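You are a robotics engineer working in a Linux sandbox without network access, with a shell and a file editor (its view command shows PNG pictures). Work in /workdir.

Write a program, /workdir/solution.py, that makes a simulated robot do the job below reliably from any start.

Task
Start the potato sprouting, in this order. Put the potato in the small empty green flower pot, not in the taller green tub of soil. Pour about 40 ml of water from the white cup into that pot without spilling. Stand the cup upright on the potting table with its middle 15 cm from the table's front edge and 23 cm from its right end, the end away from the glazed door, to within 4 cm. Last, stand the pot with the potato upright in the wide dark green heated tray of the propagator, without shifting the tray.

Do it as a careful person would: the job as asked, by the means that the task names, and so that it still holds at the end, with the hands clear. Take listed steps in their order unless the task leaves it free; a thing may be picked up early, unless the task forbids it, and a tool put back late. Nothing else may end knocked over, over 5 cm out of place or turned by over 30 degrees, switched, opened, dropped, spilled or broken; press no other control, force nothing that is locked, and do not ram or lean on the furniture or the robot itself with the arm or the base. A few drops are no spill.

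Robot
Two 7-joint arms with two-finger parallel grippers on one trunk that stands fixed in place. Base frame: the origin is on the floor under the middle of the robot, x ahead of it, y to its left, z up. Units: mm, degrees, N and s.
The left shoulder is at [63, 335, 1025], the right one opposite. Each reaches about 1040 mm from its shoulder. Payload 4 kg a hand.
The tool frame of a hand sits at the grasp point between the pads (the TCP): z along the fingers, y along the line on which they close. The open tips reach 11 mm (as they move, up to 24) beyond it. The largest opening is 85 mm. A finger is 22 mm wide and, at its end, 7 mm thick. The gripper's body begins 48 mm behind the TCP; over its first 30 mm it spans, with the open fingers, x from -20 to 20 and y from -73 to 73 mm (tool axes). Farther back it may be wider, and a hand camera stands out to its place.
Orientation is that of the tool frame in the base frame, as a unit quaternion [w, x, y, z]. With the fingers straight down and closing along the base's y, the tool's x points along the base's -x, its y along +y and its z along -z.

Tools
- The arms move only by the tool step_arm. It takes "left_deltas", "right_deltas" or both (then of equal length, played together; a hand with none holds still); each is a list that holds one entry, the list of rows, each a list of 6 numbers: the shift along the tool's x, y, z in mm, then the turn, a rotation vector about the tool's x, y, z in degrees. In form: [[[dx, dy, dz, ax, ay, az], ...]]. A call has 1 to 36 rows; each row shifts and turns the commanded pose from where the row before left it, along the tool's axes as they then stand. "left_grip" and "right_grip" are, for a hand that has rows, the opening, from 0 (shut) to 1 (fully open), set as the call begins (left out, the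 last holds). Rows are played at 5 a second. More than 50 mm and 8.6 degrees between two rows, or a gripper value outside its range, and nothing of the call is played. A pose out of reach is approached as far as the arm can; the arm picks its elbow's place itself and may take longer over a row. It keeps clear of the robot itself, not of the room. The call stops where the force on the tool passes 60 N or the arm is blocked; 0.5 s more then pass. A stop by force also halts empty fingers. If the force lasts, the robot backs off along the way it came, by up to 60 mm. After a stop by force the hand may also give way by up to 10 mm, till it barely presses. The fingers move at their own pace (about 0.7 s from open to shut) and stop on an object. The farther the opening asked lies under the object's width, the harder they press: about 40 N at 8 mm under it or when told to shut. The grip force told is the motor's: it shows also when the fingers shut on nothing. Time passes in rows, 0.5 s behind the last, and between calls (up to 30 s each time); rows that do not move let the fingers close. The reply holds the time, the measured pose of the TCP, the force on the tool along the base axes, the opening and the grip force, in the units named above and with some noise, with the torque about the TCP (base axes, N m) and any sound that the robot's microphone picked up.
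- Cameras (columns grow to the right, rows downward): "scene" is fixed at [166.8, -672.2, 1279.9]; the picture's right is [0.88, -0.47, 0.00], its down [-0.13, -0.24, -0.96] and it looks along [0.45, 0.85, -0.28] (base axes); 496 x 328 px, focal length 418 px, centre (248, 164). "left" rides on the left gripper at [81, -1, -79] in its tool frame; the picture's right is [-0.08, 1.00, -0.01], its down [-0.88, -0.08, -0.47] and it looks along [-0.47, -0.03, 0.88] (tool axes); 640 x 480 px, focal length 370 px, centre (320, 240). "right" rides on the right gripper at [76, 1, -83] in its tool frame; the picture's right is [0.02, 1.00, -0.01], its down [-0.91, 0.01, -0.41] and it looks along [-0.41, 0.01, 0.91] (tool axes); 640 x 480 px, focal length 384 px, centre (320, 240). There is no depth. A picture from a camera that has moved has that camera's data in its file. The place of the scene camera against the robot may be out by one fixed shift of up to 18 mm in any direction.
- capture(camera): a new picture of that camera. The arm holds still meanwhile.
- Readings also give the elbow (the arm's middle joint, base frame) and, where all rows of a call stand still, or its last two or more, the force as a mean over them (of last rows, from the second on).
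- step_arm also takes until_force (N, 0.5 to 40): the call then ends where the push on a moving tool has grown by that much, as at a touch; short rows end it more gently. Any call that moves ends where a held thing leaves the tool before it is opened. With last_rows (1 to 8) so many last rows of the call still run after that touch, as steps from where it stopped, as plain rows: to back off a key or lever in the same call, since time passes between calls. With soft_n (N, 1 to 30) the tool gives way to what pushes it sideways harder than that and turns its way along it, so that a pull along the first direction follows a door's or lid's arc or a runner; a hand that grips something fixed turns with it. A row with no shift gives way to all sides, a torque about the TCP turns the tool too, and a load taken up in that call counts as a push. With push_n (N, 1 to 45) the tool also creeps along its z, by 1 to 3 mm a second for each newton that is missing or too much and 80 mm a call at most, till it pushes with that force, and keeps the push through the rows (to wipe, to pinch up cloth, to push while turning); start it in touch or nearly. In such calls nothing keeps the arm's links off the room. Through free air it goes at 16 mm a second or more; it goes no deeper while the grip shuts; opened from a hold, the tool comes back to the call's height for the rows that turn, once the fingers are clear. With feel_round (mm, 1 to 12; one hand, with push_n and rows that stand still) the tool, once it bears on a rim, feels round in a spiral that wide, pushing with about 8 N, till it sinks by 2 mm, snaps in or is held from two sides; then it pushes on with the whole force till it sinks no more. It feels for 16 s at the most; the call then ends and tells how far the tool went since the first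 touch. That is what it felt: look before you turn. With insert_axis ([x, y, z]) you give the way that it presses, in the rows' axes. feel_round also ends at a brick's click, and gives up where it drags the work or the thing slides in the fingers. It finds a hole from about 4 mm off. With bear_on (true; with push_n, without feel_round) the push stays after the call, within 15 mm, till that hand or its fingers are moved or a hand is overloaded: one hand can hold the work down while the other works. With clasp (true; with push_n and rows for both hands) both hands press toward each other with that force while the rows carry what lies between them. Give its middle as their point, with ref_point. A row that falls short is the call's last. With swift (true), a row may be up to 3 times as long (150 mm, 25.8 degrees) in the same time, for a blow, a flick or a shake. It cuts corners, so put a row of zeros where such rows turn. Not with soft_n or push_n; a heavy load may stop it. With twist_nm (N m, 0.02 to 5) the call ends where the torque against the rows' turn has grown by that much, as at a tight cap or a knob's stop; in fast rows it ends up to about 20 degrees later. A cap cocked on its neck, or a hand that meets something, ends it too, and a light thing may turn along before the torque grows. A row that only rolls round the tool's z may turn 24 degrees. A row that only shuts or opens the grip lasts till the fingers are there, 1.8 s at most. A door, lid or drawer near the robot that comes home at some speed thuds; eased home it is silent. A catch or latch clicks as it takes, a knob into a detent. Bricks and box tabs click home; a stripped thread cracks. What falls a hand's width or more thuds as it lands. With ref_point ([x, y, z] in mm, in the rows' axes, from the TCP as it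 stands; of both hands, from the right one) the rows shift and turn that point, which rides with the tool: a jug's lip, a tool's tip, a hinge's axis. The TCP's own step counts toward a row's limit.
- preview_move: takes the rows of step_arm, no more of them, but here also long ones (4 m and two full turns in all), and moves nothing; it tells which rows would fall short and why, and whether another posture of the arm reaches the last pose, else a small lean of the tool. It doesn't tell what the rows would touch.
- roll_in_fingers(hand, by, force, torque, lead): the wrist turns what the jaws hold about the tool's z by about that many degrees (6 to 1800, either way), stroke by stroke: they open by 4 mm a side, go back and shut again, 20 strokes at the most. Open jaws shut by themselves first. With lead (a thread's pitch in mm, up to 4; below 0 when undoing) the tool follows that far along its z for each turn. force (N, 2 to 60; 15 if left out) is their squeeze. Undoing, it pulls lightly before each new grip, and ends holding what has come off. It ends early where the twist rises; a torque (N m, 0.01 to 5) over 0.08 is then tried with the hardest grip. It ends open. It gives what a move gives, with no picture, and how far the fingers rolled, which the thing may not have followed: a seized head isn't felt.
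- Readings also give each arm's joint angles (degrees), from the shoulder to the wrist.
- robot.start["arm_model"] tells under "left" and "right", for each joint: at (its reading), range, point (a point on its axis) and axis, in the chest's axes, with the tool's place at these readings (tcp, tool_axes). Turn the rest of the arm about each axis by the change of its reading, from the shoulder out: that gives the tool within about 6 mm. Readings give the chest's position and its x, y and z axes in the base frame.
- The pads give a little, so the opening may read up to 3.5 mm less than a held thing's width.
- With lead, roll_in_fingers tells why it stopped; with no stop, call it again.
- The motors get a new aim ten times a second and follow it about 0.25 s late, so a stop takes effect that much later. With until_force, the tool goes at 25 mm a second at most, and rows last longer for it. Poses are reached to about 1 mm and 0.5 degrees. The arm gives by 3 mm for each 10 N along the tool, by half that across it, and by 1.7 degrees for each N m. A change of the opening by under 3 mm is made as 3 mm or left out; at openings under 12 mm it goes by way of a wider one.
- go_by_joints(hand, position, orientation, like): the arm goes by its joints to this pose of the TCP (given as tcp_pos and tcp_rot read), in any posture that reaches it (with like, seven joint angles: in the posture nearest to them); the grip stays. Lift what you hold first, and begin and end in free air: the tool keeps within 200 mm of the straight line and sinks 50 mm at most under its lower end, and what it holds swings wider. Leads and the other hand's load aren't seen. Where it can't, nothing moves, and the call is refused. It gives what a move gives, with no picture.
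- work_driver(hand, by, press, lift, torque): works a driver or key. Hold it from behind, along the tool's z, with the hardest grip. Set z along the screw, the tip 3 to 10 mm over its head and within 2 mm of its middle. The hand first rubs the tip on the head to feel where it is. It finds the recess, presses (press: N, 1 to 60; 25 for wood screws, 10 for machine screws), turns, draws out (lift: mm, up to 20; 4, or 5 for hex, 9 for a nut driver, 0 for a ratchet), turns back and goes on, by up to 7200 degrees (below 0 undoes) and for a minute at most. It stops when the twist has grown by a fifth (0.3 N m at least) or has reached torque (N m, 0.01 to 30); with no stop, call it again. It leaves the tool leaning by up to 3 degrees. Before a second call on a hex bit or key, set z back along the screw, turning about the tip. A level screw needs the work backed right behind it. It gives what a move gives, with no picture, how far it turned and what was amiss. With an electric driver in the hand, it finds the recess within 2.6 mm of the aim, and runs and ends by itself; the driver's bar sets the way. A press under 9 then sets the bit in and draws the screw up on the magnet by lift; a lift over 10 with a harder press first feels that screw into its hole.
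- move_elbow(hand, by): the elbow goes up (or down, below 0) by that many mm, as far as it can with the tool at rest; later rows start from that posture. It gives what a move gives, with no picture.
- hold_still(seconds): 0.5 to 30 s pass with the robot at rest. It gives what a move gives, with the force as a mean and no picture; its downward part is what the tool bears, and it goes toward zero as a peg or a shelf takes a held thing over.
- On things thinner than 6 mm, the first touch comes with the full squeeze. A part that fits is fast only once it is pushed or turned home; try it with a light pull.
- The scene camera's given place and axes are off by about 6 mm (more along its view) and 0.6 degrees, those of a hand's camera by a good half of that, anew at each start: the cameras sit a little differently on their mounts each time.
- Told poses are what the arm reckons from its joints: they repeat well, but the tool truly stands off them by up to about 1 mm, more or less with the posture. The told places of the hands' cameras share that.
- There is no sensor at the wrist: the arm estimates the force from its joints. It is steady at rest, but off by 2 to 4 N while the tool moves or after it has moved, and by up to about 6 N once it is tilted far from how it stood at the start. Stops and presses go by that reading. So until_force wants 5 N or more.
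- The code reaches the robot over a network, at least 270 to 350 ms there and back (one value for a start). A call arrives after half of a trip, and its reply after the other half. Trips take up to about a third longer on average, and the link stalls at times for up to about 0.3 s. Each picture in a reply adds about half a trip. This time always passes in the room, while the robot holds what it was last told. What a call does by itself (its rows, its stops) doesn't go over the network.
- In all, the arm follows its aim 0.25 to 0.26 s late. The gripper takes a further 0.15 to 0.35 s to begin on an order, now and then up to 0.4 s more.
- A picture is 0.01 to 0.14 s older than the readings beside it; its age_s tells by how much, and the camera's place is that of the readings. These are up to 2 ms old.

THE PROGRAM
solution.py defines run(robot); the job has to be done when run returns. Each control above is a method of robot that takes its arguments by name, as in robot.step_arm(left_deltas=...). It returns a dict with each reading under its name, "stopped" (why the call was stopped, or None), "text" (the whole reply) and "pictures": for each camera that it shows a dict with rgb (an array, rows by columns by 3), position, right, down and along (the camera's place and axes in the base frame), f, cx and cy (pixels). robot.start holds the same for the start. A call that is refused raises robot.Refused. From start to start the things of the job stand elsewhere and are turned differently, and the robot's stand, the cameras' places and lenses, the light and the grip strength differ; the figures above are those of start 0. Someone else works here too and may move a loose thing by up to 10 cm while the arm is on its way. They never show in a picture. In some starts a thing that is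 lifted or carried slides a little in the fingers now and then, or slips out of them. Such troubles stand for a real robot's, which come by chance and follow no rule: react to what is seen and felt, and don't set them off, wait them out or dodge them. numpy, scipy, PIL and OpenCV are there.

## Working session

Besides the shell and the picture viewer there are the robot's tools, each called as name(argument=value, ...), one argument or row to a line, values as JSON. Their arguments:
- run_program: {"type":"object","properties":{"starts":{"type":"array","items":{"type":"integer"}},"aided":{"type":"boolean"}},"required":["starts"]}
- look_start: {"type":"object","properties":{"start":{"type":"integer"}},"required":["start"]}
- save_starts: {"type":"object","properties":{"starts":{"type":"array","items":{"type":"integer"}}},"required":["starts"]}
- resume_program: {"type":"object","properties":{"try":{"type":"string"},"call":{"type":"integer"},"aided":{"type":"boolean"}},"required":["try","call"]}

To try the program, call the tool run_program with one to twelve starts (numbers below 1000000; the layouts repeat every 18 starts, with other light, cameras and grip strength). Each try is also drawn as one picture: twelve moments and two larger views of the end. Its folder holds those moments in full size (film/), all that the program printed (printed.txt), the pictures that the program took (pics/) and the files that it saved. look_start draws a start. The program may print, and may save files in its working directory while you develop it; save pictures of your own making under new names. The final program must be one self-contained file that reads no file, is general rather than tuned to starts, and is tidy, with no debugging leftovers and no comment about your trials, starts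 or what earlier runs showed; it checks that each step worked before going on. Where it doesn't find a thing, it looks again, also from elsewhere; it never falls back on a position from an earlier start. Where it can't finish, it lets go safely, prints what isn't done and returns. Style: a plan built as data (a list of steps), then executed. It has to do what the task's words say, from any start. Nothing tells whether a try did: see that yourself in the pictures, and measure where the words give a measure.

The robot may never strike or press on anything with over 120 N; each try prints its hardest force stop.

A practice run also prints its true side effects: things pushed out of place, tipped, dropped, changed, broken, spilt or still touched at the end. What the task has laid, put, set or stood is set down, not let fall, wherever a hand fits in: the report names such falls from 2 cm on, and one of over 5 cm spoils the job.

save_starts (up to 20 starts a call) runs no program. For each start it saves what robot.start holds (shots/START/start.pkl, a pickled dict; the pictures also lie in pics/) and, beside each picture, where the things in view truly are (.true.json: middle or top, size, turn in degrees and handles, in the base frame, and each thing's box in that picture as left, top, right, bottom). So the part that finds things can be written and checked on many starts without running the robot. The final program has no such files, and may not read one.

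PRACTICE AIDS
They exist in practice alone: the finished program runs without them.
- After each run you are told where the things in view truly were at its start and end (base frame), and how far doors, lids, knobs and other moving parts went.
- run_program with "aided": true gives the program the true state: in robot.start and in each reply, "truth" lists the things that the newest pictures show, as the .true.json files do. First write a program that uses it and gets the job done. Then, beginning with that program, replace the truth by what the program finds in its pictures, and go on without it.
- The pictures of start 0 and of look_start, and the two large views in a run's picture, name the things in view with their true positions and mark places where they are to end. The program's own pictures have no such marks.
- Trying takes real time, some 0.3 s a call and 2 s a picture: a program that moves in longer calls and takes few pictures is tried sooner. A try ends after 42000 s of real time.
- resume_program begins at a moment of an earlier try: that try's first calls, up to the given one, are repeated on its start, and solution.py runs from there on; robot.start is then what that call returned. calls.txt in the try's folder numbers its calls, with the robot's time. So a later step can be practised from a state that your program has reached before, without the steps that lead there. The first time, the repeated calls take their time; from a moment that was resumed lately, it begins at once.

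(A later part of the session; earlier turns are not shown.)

```bash
cd /workdir; ls; wc -l dev/p*.py solution.py; cat dev/make.sh; cat dev/p3_job.py
```

```text
dev
pics
runs
shots
solution.py
start0
   511 dev/p1_vision.py
   133 dev/p2_arm.py
   540 dev/p3_job.py
     7 dev/pics.py
    48 dev/pourtest.py
  1184 solution.py
  2423 total
#!/bin/sh
cd /workdir; cat dev/p1_vision.py dev/p2_arm.py dev/p3_job.py > solution.py
[ "$1" = final ] || cat dev/debug.py >> solution.py
python -c "import solution" && rm -rf __pycache__


# ---------------------------------------------------------------- the bench

BENCH_HEIGHT = 900.0   # a first guess, from which the cameras measure the true height
LOOSE = (POTATO, POT, CUP)
LOOKOUTS = ((480, 200, 18), (480, -50, 18), (440, -160, -25), (400, 60, 0))   # x, y, heading for the left hand


class Bench:
    """What is known of the table and the things on it, and how to look and move among them."""

    def __init__(self, arms):
        self.arms, self.height, self.corner_view, self.corner, self.things = arms, BENCH_HEIGHT, None, None, {}
        self.water = []   # the ml in the cup, each time it was gauged

    def standing(self):
        """The kinds of the known things that are in neither hand."""
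        return [kind for kind in self.things if not any(arm.load and arm.load.kind is kind for arm in self.arms)]

    def obstacles(self, ignoring):
        fittings = [Thing(kind, self.things[TRAY].pose) for kind in FITTINGS if TRAY in self.things]
        hands = [body for arm in self.arms if arm not in ignoring for body in arm.bodies()]
        return [self.things[kind] for kind in self.standing() if kind not in (*ignoring, TRAY)] + fittings + hands

    def clearance(self, arm, poses, opening=None, ignoring=()):
        """The least room that the hand and its load have at any of these poses, up to 30 mm."""
        hand = hand_points(opening or arm.opening)
        room = min(30.0, 3 * (min(pose.outer(hand)[:, 2].min() for pose in poses) - self.height))
        if arm.load:
            hand = np.vstack([hand, arm.load.points])
        points = np.vstack([pose.outer(hand) for pose in poses])
        for thing in self.obstacles([arm, *ignoring]):
            close = ((points > thing.points.min(0) - 30) & (points < thing.points.max(0) + 30)).all(1)
            if close.any():
                room = min(room, thing.gap(points[close]))
        return room

    def route(self, arm, goal):
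        """The lowest way to a pose that keeps clear of things."""
        start, ways = arm.aim, []
        swings_round = np.linalg.norm(turn_vector(start.axes.T @ goal.axes)) > 90
        for rise in (None, 0, 25, 48, 75, 105, 140):
            top = max(start.at[2], goal.at[2]) + (rise or 0)
            first, last = (pose if rise is None else pose.shifted((top - pose.at[2]) * UP) for pose in (start, goal))
            ways.append([first, arm.halfway(first, last), last, goal] if swings_round else [first, last, goal])
        rooms = [self.clearance(arm, [start, *subdivide(start, way, 15, 10)]) for way in ways]
        enough = min(max(rooms) - 2, 16 if arm.load else 28)
        return next(way for way, room in zip(ways, rooms) if room >= enough)

    def travel(self, arm, goal):
        mm, degrees = (15, 4) if arm.load else (35, 8)
        arm.move(*self.route(arm, goal), mm=mm, degrees=degrees)
        arm.raise_elbow()

    def easiest(self, arm, options):
        """Of (cost, way) pairs, the cheapest way that the arm can get to and follow."""
        for _, way in sorted(options, key=lambda option: option[0])[:12]:
            if arm.can_follow(self.route(arm, way[0]) + way[1:]):
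                return way
        raise Setback(f"the {arm.side} arm has no clear way there")

    def look(self, arm):
        """A view from this hand with its load left out; a load that has slid is found afresh."""
        view = arm.view()
        if arm.load:
            held = arm.carried()
            seen = fit(held, [view], [12, 12, 12, 0, 0, 0, 0])
            if seen.match > 0.6 and np.linalg.norm(seen.at - held.at) > 1.5 * held.kind.slack:
                arm.hold(fit(seen, [view], [6, 6, 6, 3, 3, 3, 0]))
            view.cover(arm.carried().points)
        return view

    def candidates(self, view, kind, near, within):
        poses = guesses(view, kind, np.r_[near[:2], self.height], within)
        return [pose for pose in poses if self.corner.inner(pose.at)[:2].min() > 0]

    def notice(self, view, kind, within):
        """Tell whether the view shows this thing within so far of its last place, and note where."""
        last, thing = self.things.get(kind), None
        if last:
            thing = best_of(view, kind, [last.pose])
        if within and not (thing and thing.match > 0.85):
            poses = self.candidates(view, kind, (last or view.tool).at, within)
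            thing = best_of(view, kind, poses + [thing.pose] if thing else poses)
        if thing:
            self.things[kind] = thing
        return thing is not None

    def still_there(self, view, thing):
        return self.notice(view, thing.kind, 0) and apart(self.things[thing.kind].at, thing.at) < 8

    def sees(self, arm, kind, within=130):
        """Look for a thing from where the hand is, and keep track of the loose things round it."""
        view = self.look(arm)
        for other in self.standing():
            if other is not kind and other in LOOSE and view.shows(self.things[other].points) > 0.8:
                self.notice(view, other, 130)
        return self.notice(view, kind, within)

    def lookouts(self, arm):
        """Poses from which a hand overlooks the table; a cup or pot in it stays upright."""
        lean = hand_angles(arm.aim)[1] if arm.load and arm.load.kind is not POTATO else 37
        return [hand_pose([x, y * arm.outward, self.height + 300], heading * arm.outward, lean)
                for x, y, heading in LOOKOUTS]

    def search(self, arm, kind):
        for pose in sorted(self.lookouts(arm), key=lambda pose: apart(pose.at, self.things[kind].at)):
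            self.travel(arm, pose)
            if self.sees(arm, kind, within=440):
                return
        raise Setback(f"the {kind.name} is nowhere to be seen on the table")

    def find(self, arm, kind):
        if not self.sees(arm, kind):
            self.search(arm, kind)
        return self.things[kind]

    def close_in(self, arm, kind, pose_for):
        """Bring the hand to the pose that goes with a thing, until it sees the thing still there."""
        for _ in range(5):
            expected = self.things[kind]
            self.travel(arm, pose_for(self, arm, expected))
            if not self.sees(arm, kind):
                self.search(arm, kind)
            elif apart(self.things[kind].at, expected.at) < 12:
                return self.things[kind]
        raise Setback(f"the {kind.name} is not where it seemed to be")


def crowding(room):
    """The cost of having only so much room."""
    return ((30 - room) / 16) ** 4


# ---------------------------------------------------------------- looking round

def rest(bench, arm):
    """Wait high over the arm's own end of the table."""
    bench.travel(arm, hand_pose([470, 410 * arm.outward, bench.height + 320], 0, 15))


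def limber_up(bench, arm):
    if abs(arm.reading("joint angles")[2]) > 70 and not arm.load:
        rest(bench, arm)
        arm.unwind()


def view_corner(bench, arm):
    """Keep a view of the table's front right corner."""
    rest(bench, arm)
    for pose in [arm.aim.shifted(by) for by in ([0, 0, 0], [30, 100, 0], [-70, -40, 0])]:
        bench.travel(arm, pose)
        bench.corner_view = arm.view()
        bench.corner = table_corner(bench.corner_view, bench.height)
        if bench.corner:
            return


def corner_seen(bench, arm):
    return bench.corner is not None


def survey(bench, arm):
    """Find the things on the table, and its height from two views of the pot."""
    views, of_pot = [], []
    for pose in bench.lookouts(arm):
        bench.travel(arm, pose)
        views.append(arm.view())
        if bench.notice(views[-1], POT, 280):
            of_pot.append(views[-1])
        if len(of_pot) < 2:
            continue
        pot = fit(bench.things[POT], of_pot[-2:], [30, 30, 40, 0, 0, 0, 0.03])
        if pot.match < 0.7:
            continue
        bench.height, bench.things = pot.at[2], {POT: pot}
        bench.corner = table_corner(bench.corner_view, bench.height) or bench.corner
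        for kind in (POTATO, CUP, TRAY, CLAY_POT, TUB):
            seen = [best_of(view, kind, bench.candidates(view, kind, pot.at + [80, 100, 0], 360)) for view in views]
            rated = [(likeness(view, it) * view.shows(it.points), it) for view, it in zip(views, seen) if it]
            if rated:
                bench.things[kind] = max(rated, key=lambda pair: pair[0])[1]
        if all_found(bench, arm):
            return


def all_found(bench, arm):
    return all(kind in bench.things for kind in (*LOOSE, TRAY))


# ---------------------------------------------------------------- taking and standing things

@dataclass
class Hold:
    """How to grip a kind of thing: at which share of its height, how far beyond the TCP, and leaning how."""
    share: float
    beyond: float
    width: float
    leans: tuple
    opening: float = FULLY_OPEN

    def pose(self, thing, heading, lean):
        return backed(hand_pose(thing.on_axis(self.share), heading, lean), self.beyond)


HOLDS = {POTATO: Hold(0.5, 14.5, 51, (27, 15, 0, -15), opening=74),
         CUP: Hold(0.48, 10, 63, (50, 44)),
         POT: Hold(0.61, 9, 74, (42, 34, 26))}
STAND_OFF = 80.0


def approach_to(bench, arm, thing):
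    """The pose from which the hand best goes straight in on a thing."""
    hold, options = HOLDS[thing.kind], []
    for askew, lean in product(range(0, 360, 15), hold.leans):
        grasp = hold.pose(thing, heading_of(thing.pose.axes[:, 0]) + askew, lean)
        way = [backed(grasp, STAND_OFF), backed(grasp, 30), grasp]
        cost = max(map(arm.strain, way)) + (hold.leans[0] - lean) / 30
        if thing.kind is POTATO:
            cost += 4 * np.sin(np.radians(askew)) ** 2
        else:
            cost += (arm.bearing(grasp)[1] / 90) ** 2
        room = bench.clearance(arm, way, hold.opening, ignoring=[thing.kind]) if cost < 8 else 0
        if room > 2:
            options.append((cost + crowding(room), way))
    return bench.easiest(arm, options)[0]


def seize(bench, arm, kind, hold, approach):
    """Go in on a thing with an eye on it, and shut the fingers on it."""
    limber_up(bench, arm)
    arm.grip(hold.opening)
    thing = bench.close_in(arm, kind, approach)
    for short in (40, 0):
        grasp = hold.pose(thing, *hand_angles(arm.aim))
        arm.move(backed(grasp, short + 25), backed(grasp, short))
        if not bench.still_there(arm.view(), thing):
            raise Setback(f"the {kind.name} is not in front of the fingers")
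        thing = bench.things[kind]
    arm.grip(hold.width * thing.size - 7)
    if not arm.squeezing:
        raise Setback(f"the fingers did not get hold of the {kind.name}")
    bench.notice(arm.view(), kind, 0)


def take(bench, arm, kind):
    """Grip a thing and lift it a little, unless the hand has it already."""
    if not arm.load:
        seize(bench, arm, kind, HOLDS[kind], approach_to)
        arm.hold(bench.things[kind])
        arm.move(arm.aim.shifted(20 * UP), mm=6)
        bench.look(arm)


def has_hold(bench, arm):
    return arm.squeezing


def upright_at(arm, foot, heading):
    """The hand's pose that has its load upright with its foot at a point."""
    axes = hand_pose(foot, heading, hand_angles(arm.aim)[1]).axes
    axes = swing(axes @ arm.load.pose.axes[:, 2], UP) @ axes
    return Pose(foot - axes @ arm.load.pose.at, axes)


def draw_back(bench, arm):
    """Open an empty hand and take it away from the things on the table."""
    if not arm.load:
        arm.grip(FULLY_OPEN)
        if arm.aim.at[2] < bench.height + 130:
            arm.move(backed(arm.aim, STAND_OFF + 10))


def load_stands(bench, arm, foot):
    """Once the water in it is calm: whether the load rests upright, with the hand not pressing on it."""
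    arm.call("hold_still", seconds=2.5)
    pressing = arm.reading("mean force")[2] > 12
    bench.look(arm)
    return not pressing and arm.carried().pose.tilt < 7 and abs(arm.carried().at[2] - foot[2]) < 7


def set_down(bench, arm, foot):
    """Carry the load to above a point, lower it until it stands, and let go."""
    options = []
    for heading in range(-90, 91, 15):
        pose = upright_at(arm, foot, heading)
        way = [pose.shifted(20 * UP), pose, backed(pose, STAND_OFF + 10)]
        room = bench.clearance(arm, way[:2], FULLY_OPEN)
        options.append((max(map(arm.strain, way)) + (arm.bearing(pose)[1] / 90) ** 2 + crowding(room), way))
    above = bench.easiest(arm, options)[0]
    bench.travel(arm, above)
    bench.look(arm)
    for _ in range(3):
        pose = upright_at(arm, foot, hand_angles(above)[0])
        arm.move(pose.shifted(12 * UP), mm=8)
        arm.lower_onto(pose)
        if load_stands(bench, arm, foot):
            break
    bench.things[arm.load.kind], arm.load = replace(arm.load, pose=Pose(foot)), None
    draw_back(bench, arm)


def cup_place(bench):
    return bench.corner.outer([CUP_FROM_FRONT, CUP_FROM_RIGHT, 0])


def tray_floor(bench):
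    return bench.things[TRAY].at + 4 * UP


def stand(bench, arm, place):
    set_down(bench, arm, place(bench))


def stands_at(bench, arm, kind, place, within):
    return not arm.load and apart(bench.find(arm, kind).at, place(bench)) < within


# ---------------------------------------------------------------- potting

def in_mouth(arm, pot, axes):
    """The hand's pose that has the potato in the pot's mouth and the fingertips just above the rim."""
    potato = axes @ arm.load.on_axis(0.5)
    tips = (hand_points(arm.opening) @ axes.T)[:, 2].min()
    return Pose(pot.on_axis(1) - [potato[0], potato[1], tips - 1.5], axes)


def above_mouth(bench, arm, pot):
    """A pose above the pot with the potato's length sloping, so that it slides in and does not jam."""
    options = []
    for heading, lean in product(range(-120, 91, 15), range(-15, 16, 5)):
        pose = in_mouth(arm, pot, hand_pose(pot.at, heading, lean).axes)
        way = [pose.shifted(50 * UP), pose]
        slope = np.degrees(np.arcsin(abs(arm.carried(pose).pose.axes[2, 0])))
        cost = arm.strain(pose) + (arm.bearing(pose)[1] / 90) ** 2 + abs(lean) / 20 + max(25 - slope, 0) / 15
        if cost < 5:
            options.append((cost + crowding(bench.clearance(arm, way, ignoring=[POT])), way))
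    return bench.easiest(arm, options)[0]


def put_in_pot(bench, arm):
    pot = bench.close_in(arm, POT, above_mouth)
    pose = in_mouth(arm, pot, arm.aim.axes)
    arm.move(pose.shifted(30 * UP), pose.shifted(12 * UP), mm=8)
    arm.play([pose], 1.5, 2.0, until_force=6)
    if not bench.still_there(bench.look(arm), pot):
        arm.move(pose.shifted(50 * UP))
        raise Setback("the pot is not under the potato")
    bench.things[POTATO], arm.load = replace(arm.load, pose=pot.pose), None
    arm.grip(arm.opening + 5)
    arm.grip(arm.opening - 8)
    arm.move(arm.aim.shifted(60 * UP), mm=10)


def over_pot(bench, arm, pot):
    heading = heading_of(pot.at - arm.shoulder)
    return hand_pose(pot.at + 150 * UP - 35 * towards(heading), heading, 25)


def potted(bench, arm):
    """Look down into the pot for the potato."""
    if arm.load:
        return False
    pot = bench.close_in(arm, POT, over_pot)
    if not holds_potato(arm.view(), pot):
        return False
    bench.things.pop(POTATO, None)
    return True


def potted_in_tray(bench, arm):
    return stands_at(bench, arm, POT, tray_floor, 60) and holds_potato(arm.view(), bench.things[POT])


# ---------------------------------------------------------------- pouring

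# The pot is light and skitters when water runs into it, so one hand steadies it from the side, lying
# nearly level. The headings of the two hands are set against the direction in which the cup is tipped.
STEADYING = Hold(0.63, 9, 74, (80,))
STEADYING_HEADING, POURING_HEADING = 102.0, -48.0
LIP_SHORT = 17.0   # of the pot's middle, so that the water does not splash off the potato's top
MENISCUS = 3.0     # the further tilt that it takes to make water run over the lip


def pouring_pose(arm, pot, direction, tilt):
    """The hand's pose that has the cup tipped in a direction, with its lip low over the pot's mouth."""
    cup, ahead = arm.load, towards(direction)
    upright = upright_at(arm, -cup.radius * ahead - cup.height * UP, direction + POURING_HEADING)
    rise = min(6 + pot.radius / np.tan(np.radians(tilt + 4)), cup.height + 25)
    return Pose(pot.on_axis(1) - LIP_SHORT * ahead + rise * UP, turn(tilt * np.cross(UP, ahead))) @ upright


def pouring_way(arm, pot, direction):
    way = [pouring_pose(arm, pot, direction, tilt) for tilt in (0, 30, 55, 80)]
    return [way[0].shifted(-70 * towards(direction + POURING_HEADING)), *way]


def steadying_way(pot, direction):
    grasp = STEADYING.pose(pot, direction + STEADYING_HEADING, STEADYING.leans[0])
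    return [backed(grasp, STAND_OFF), grasp]


def pouring_direction(bench, pourer, pot):
    """The direction of tipping that suits both arms best."""
    def cost(direction):
        ways = {pourer: pouring_way(pourer, pot, direction), pourer.other: steadying_way(pot, direction)}
        return sum(max(map(arm.strain, way)) + crowding(bench.clearance(arm, way, ignoring=[POT, arm.other]))
                   for arm, way in ways.items())

    return min(range(-60, 21, 4), key=cost)


def beside_pot(bench, arm, pot):
    return pouring_way(arm, pot, pouring_direction(bench, arm, pot))[0]


def level_with_pot(bench, arm, pot):
    return steadying_way(pot, pouring_direction(bench, arm.other, pot))[0]


def bring_cup(bench, arm):
    bench.close_in(arm, POT, beside_pot)


def steady(bench, arm):
    seize(bench, arm, POT, STEADYING, level_with_pot)


def pot_stands_free(bench, arm):
    return not arm.squeezing and bench.find(arm, POT) is not None


def pour(bench, arm):
    """Tip the cup until it can keep no more than should stay in it; gauge it before and after."""
    pot, direction = bench.things[POT], hand_angles(arm.other.aim)[0] - STEADYING_HEADING

    def tip(first, last, rows):
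        if not arm.other.squeezing and last > first:
            raise Setback("the pot is no longer held")
        shares = (1 - np.cos(np.linspace(0, np.pi, rows + 1))) / 2
        arm.move(*[pouring_pose(arm, pot, direction, first + share * (last - first)) for share in shares],
                 mm=20, degrees=8)

    def read_gauge():
        bench.travel(arm, pouring_way(arm, pot, direction)[0])
        bench.look(arm)
        ml, cup = gauge(arm.view(), arm.carried())
        arm.hold(cup)
        return ml

    ml = read_gauge()
    if not ml:
        raise Setback("no water is to be seen in the cup")
    bench.water.append(ml)
    if not watered(bench, arm):
        brink = tilt_that_leaves(ml, arm.load) - 5
        steepest = tilt_that_leaves(bench.water[0] - WATER_ML, arm.load) + MENISCUS
        arm.move(pouring_pose(arm, pot, direction, 0), mm=8)
        tip(0, brink, 24)
        tip(brink, steepest, int(steepest - brink))
        arm.call("hold_still", seconds=1.0)
        tip(steepest, 0, 20)
        bench.water.append(read_gauge())


def watered(bench, arm):
    return bool(bench.water) and bench.water[0] - bench.water[-1] > WATER_ML - 5


# ---------------------------------------------------------------- the plan

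@dataclass
class Step:
    """Actions, and the check that they worked; each is a function of bench and arm, with further arguments."""
    title: str
    hand: str
    actions: list
    check: tuple
    then_rest: bool = False


WATER_ML, CUP_FROM_FRONT, CUP_FROM_RIGHT = 40.0, 150.0, 230.0
ATTEMPTS = 5

PLAN = [
    Step("find the table's front right corner", "right", [(view_corner,)], (corner_seen,), then_rest=True),
    Step("find the things on the table", "left", [(survey,)], (all_found,)),
    Step("put the potato in the pot", "left", [(take, POTATO), (put_in_pot,)], (potted,)),
    Step("bring the cup to the pot", "left", [(take, CUP), (bring_cup,)], (has_hold,)),
    Step("steady the pot", "right", [(steady,)], (has_hold,)),
    Step("pour the water into the pot", "left", [(take, CUP), (pour,)], (watered,)),
    Step("let go of the pot", "right", [(draw_back,)], (pot_stands_free,), then_rest=True),
    Step("stand the cup at its place", "left", [(take, CUP), (stand, cup_place)], (stands_at, CUP, cup_place, 12),
         then_rest=True),
    Step("stand the pot in the tray", "right", [(take, POT), (stand, tray_floor)], (potted_in_tray,), then_rest=True),
]


def attempt(bench, arm, *actions):
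    """Do some actions and give the last one's result; after a setback, free the hand and give None."""
    try:
        return [action(bench, arm, *arguments) for action, *arguments in actions][-1]
    except Setback as setback:
        print(f"Setback: {setback}.")
        with suppress(Setback):
            draw_back(bench, arm)
        return None


def carry_out(step, bench, arm):
    for _ in range(ATTEMPTS):
        attempt(bench, arm, *step.actions)
        if attempt(bench, arm, step.check):
            if step.then_rest:
                attempt(bench, arm, (rest,))
            return True
    return False


def give_up(bench):
    """Take the hands out of the way, after putting back whatever they still carry."""
    for arm in sorted(bench.arms, key=lambda arm: arm.load is not None):
        if arm.load:
            attempt(bench, arm, (set_down, bench.things[arm.load.kind].at))
        if not arm.load:
            attempt(bench, arm, (draw_back,), (rest,))


def run(robot):
    readings = dict(robot.start)
    left, right = Arm(robot, "left", readings), Arm(robot, "right", readings)
    left.other, right.other = right, left
    bench = Bench([left, right])
    for number, step in enumerate(PLAN):
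        if not carry_out(step, bench, left if step.hand == "left" else right):
            give_up(bench)
            print("Not done:", "; ".join(later.title for later in PLAN[number:]))
            return
        print("Done:", step.title)
```

```bash
cd /workdir; cat dev/p2_arm.py; cat dev/debug.py
```

```text
# ---------------------------------------------------------------- arms

FULLY_OPEN = 85.0


class Setback(Exception):
    """A step did not work as it should."""


class Arm:
    """One arm with its gripper and camera. load is the thing it carries, in the tool frame."""

    def __init__(self, robot, side, readings):
        self.robot, self.side, self.readings = robot, side, readings
        self.outward = 1 if side == "left" else -1
        self.shoulder = np.array([63.0, 335.0 * self.outward, 1025.0])
        self.aim, self.load, self.other = self.pose, None, None
        self.mount, self.gain = calibrate(View(robot.start["pictures"][side], self.pose, self.opening))

    def reading(self, name):
        return self.readings[f"{self.side}_{name}"]

    @property
    def pose(self):
        axes = Rotation.from_quat(np.roll(self.reading("tcp_rot"), -1)).as_matrix()
        return Pose(np.array(self.reading("tcp_pos"), float), axes)

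    @property
    def opening(self):
        return min(self.reading("gripper_width"), FULLY_OPEN)

    @property
    def squeezing(self):
        return self.reading("gripper_force") > 6 and self.opening > 30

    def carried(self, pose=None):
        """The load in the base frame, with the hand where it is or at this pose."""
        return replace(self.load, pose=(pose or self.pose) @ self.load.pose)

    def bodies(self):
        """The hand and its load as things in the base frame."""
        hand = [Thing(part, self.pose) for part in hand_parts(round(self.opening))]
        return hand + [self.carried()] if self.load else hand

    def hold(self, thing):
        """Note that this thing, as it now stands in the base frame, rides with the hand."""
        self.load = replace(thing, pose=self.pose.inverse() @ thing.pose)

    def call(self, control, **arguments):
        try:
            reply = getattr(self.robot, control)(**arguments)
        except self.robot.Refused as refusal:
            raise Setback(f"{control} was refused: {refusal}") from refusal
        self.readings.update(reply)
        return reply

    def view(self):
        picture = self.call("capture", camera=self.side)["pictures"][self.side]
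        return View(picture, self.pose, self.opening, self.mount, self.gain)

    def rows(self, poses):
        steps = [before.inverse() @ after for before, after in zip([self.aim] + poses, poses)]
        return {f"{self.side}_deltas": [[np.r_[step.at, turn_vector(step.axes)].tolist() for step in steps]]}

    def play(self, way, mm, degrees, **options):
        """Follow a way in rows of this length; tells why it stopped early, or None."""
        poses, stopped = list(subdivide(self.aim, way, mm, degrees)), None
        while poses and not stopped:
            part, poses = poses[:36], poses[36:]
            stopped = self.call("step_arm", **self.rows(part), **options)["stopped"]
            miss = self.pose.inverse() @ part[-1]
            if not stopped and (np.linalg.norm(miss.at) > 8 or np.linalg.norm(turn_vector(miss.axes)) > 4):
                stopped = "it fell short"
            self.aim = self.pose if stopped else part[-1]
            if self.load and not self.squeezing:
                name, self.load = self.load.kind.name, None
                raise Setback(f"the {name} slipped out of the fingers")
        return stopped

    def move(self, *way, mm=12.0, degrees=4.0):
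        stopped = self.play(way, mm, degrees)
        if stopped:
            raise Setback(f"the {self.side} arm did not arrive: {stopped}")

    def lower_onto(self, pose):
        """Go down until something bears the load, which is expected at this pose."""
        for _ in range(3):
            before = self.pose.at[2]
            touched = self.play([pose.shifted(-8 * UP)], 1.5, 2.0, until_force=5)
            if not touched or self.pose.at[2] < pose.at[2] + 4 or self.pose.at[2] > before - 1:
                return

    def grip(self, opening):
        order = {f"{self.side}_grip": float(np.clip(opening / FULLY_OPEN, 0, 1))}
        self.call("step_arm", **self.rows([self.aim] * 5), **order)

    def can_follow(self, way):
        poses = list(subdivide(self.aim, way, 150, 40))
        return not poses or "every row is in reach" in self.call("preview_move", **self.rows(poses))["text"]

    def bearing(self, pose):
        """The direction of a pose from the shoulder, and the hand's heading against that."""
        direction = heading_of(pose.at - self.shoulder)
        return direction, wrap(hand_angles(pose)[0] - direction)

    def strain(self, pose):
        """How awkward a pose is with the elbow up; under 1 is easy."""
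        wrist = backed(pose, 310).at - self.shoulder
        reach = np.linalg.norm(wrist)
        dip = np.degrees(np.arccos(np.clip((314 ** 2 + reach ** 2 - 421 ** 2) / (628 * reach), -1, 1)))
        forearm = turn(dip * towards(heading_of(wrist) + 90)) @ wrist / reach
        bend = np.degrees(np.arccos(forearm @ pose.axes[:, 2]))
        twist = wrap(hand_angles(pose)[0] - heading_of(wrist))
        return ((reach - 500) / 190) ** 6 + (bend / 100) ** 8 + (twist / 130) ** 4

    def halfway(self, start, goal):
        """The pose between two others that turns the wrist the way round on which it has room."""
        heading = (sum(self.bearing(start)) + sum(self.bearing(goal))) / 2
        return hand_pose((start.at + goal.at) / 2, heading, (hand_angles(start)[1] + hand_angles(goal)[1]) / 2)

    def raise_elbow(self):
        if self.reading("elbow")[2] < self.shoulder[2] + 200:
            self.call("move_elbow", hand=self.side, by=250)

    def unwind(self):
        """Take the twist out of the upper arm, with the hand staying where it is."""
        swivel, pitch, twist, *others = self.reading("joint angles")
        like = [wrap(swivel - twist), float(pitch * np.cos(np.radians(twist))), 0.0, *others]
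        self.call("go_by_joints", hand=self.side, position=self.reading("tcp_pos"),
                  orientation=self.reading("tcp_rot"), like=like)
        self.aim = self.pose


# ======== development only
import pickle, time, traceback
_run = run
_NOTES = []; _W = []; _Z = []
class _Recorder:
    def __init__(self, robot):
        self._r, self.start, self.Refused, self.log, self.clock = robot, robot.start, robot.Refused, [('start', robot.start)], 0
    def __getattr__(self, name):
        def call(**k):
            rep = getattr(self._r, name)(**k)
            self.log.append((name, dict(rep, args=k))); self.clock = rep.get('clock', self.clock)
            extra = [l for l in rep['text'].split('\n') if l and not l.startswith(('left', 'right', 'chest', 'clock'))]
            if name == 'preview_move':
                if 'every row is in reach' not in rep['text']: print('   preview:', rep['text'][:110].replace('\n', ' '))
            elif name != 'capture' and extra: print('   #%d' % (len(self.log) - 1), str(extra)[:200])
            return rep
        return call
def _wrap(owner, name, show):
    f = getattr(owner, name) if isinstance(owner, type) else owner[name]
    def g(*a, **k):
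        out = f(*a, **k); show(out, *a, **k); return out
    if isinstance(owner, type): setattr(owner, name, g)
    else: owner[name] = g
def _n(v): return np.round(v, 1).tolist()
def run(robot):
    rec = _Recorder(robot)
    def tag(): return '#%d t%.0f' % (len(rec.log) - 1, rec.clock)
    def keep(what, t): _NOTES.append((len(rec.log) - 1, what, t and (t.kind.name, t.at, t.pose.axes, t.size, t.match)))
    def noticed(out, b, v, kind, within):
        t = b.things[kind] if out else None; keep('notice', t)
        print(tag(), 'see', kind.name, t and (_n(t.at), round(float(t.size), 3), round(t.match, 2), round(stands_out(v, t))))
    def looked(out, b, arm):
        if arm.load:
            t = arm.carried(); keep('load', t); print(tag(), 'load', _n(arm.load.on_axis(.5)), _n(arm.load.pose.axes[:, 2] * 57.3), round(t.match, 2), 'w', arm.opening, arm.reading('gripper_force'))
    _wrap(Bench, 'notice', noticed); _wrap(Bench, 'look', looked)
    _wrap(Bench, 'travel', lambda out, b, arm, goal: print(tag(), 'at', arm.side, np.round(goal.at).tolist(), np.round(hand_angles(goal)).tolist(), 'J', np.round(arm.reading('joint angles')).astype(int).tolist(), 'E', round(arm.reading('elbow')[2])))
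    _wrap(globals(), 'gauge', lambda out, v, c: (keep('water', c), _W.append(round(float(out[0]), 1)), print(tag(), 'water', round(out[0], 1), 'tilt', round(c.pose.tilt, 1), round(out[1].pose.tilt, 1))))
    _wrap(globals(), 'table_corner', lambda out, v, h: print(tag(), 'corner', out and (_n(out.at), _n(heading_of(out.axes[:, 0])))))
    _wrap(Arm, 'lower_onto', lambda out, arm, pose: print(tag(), 'touch at', _n(arm.pose.at[2] - pose.at[2])))
    def traced(f):
        def g(b, arm, *a):
            print(tag(), '==', f.__name__); f(b, arm, *a)
            if f.__name__ == 'survey':
                _Z.append(round(float(b.height), 1))
                for t in b.things.values(): keep('survey', t); print('   ', t.kind.name, _n(t.at), round(heading_of(t.pose.axes[:, 0])), round(t.size, 3), round(t.match, 2))
        return g
    for step in PLAN:
        step.actions[:] = [(traced(a[0]), *a[1:]) for a in step.actions]
    try:
        _run(rec)
    except Exception:
        print('CRASH', traceback.format_exc())
    finally:
        print('cpu', round(time.process_time()), tag(), 'water', _W, 'z', _Z)
        pickle.dump([(t, {k: ({c: dict(p) for c, p in v.items()} if k == 'pictures' else v) for k, v in r.items()}) for t, r in rec.log], open('log.pkl', 'wb'))
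        pickle.dump(_NOTES, open('notes.pkl', 'wb'))
_print = print
def print(*a):
    with open('trace.txt', 'a') as f: _print(*a, file=f)
    if str(a[0]).startswith(('Setback', 'Not done', 'All done', 'CRASH', 'cpu')) or 'WATER' in [x for x in a if isinstance(x, str)]: _print(*a)
```

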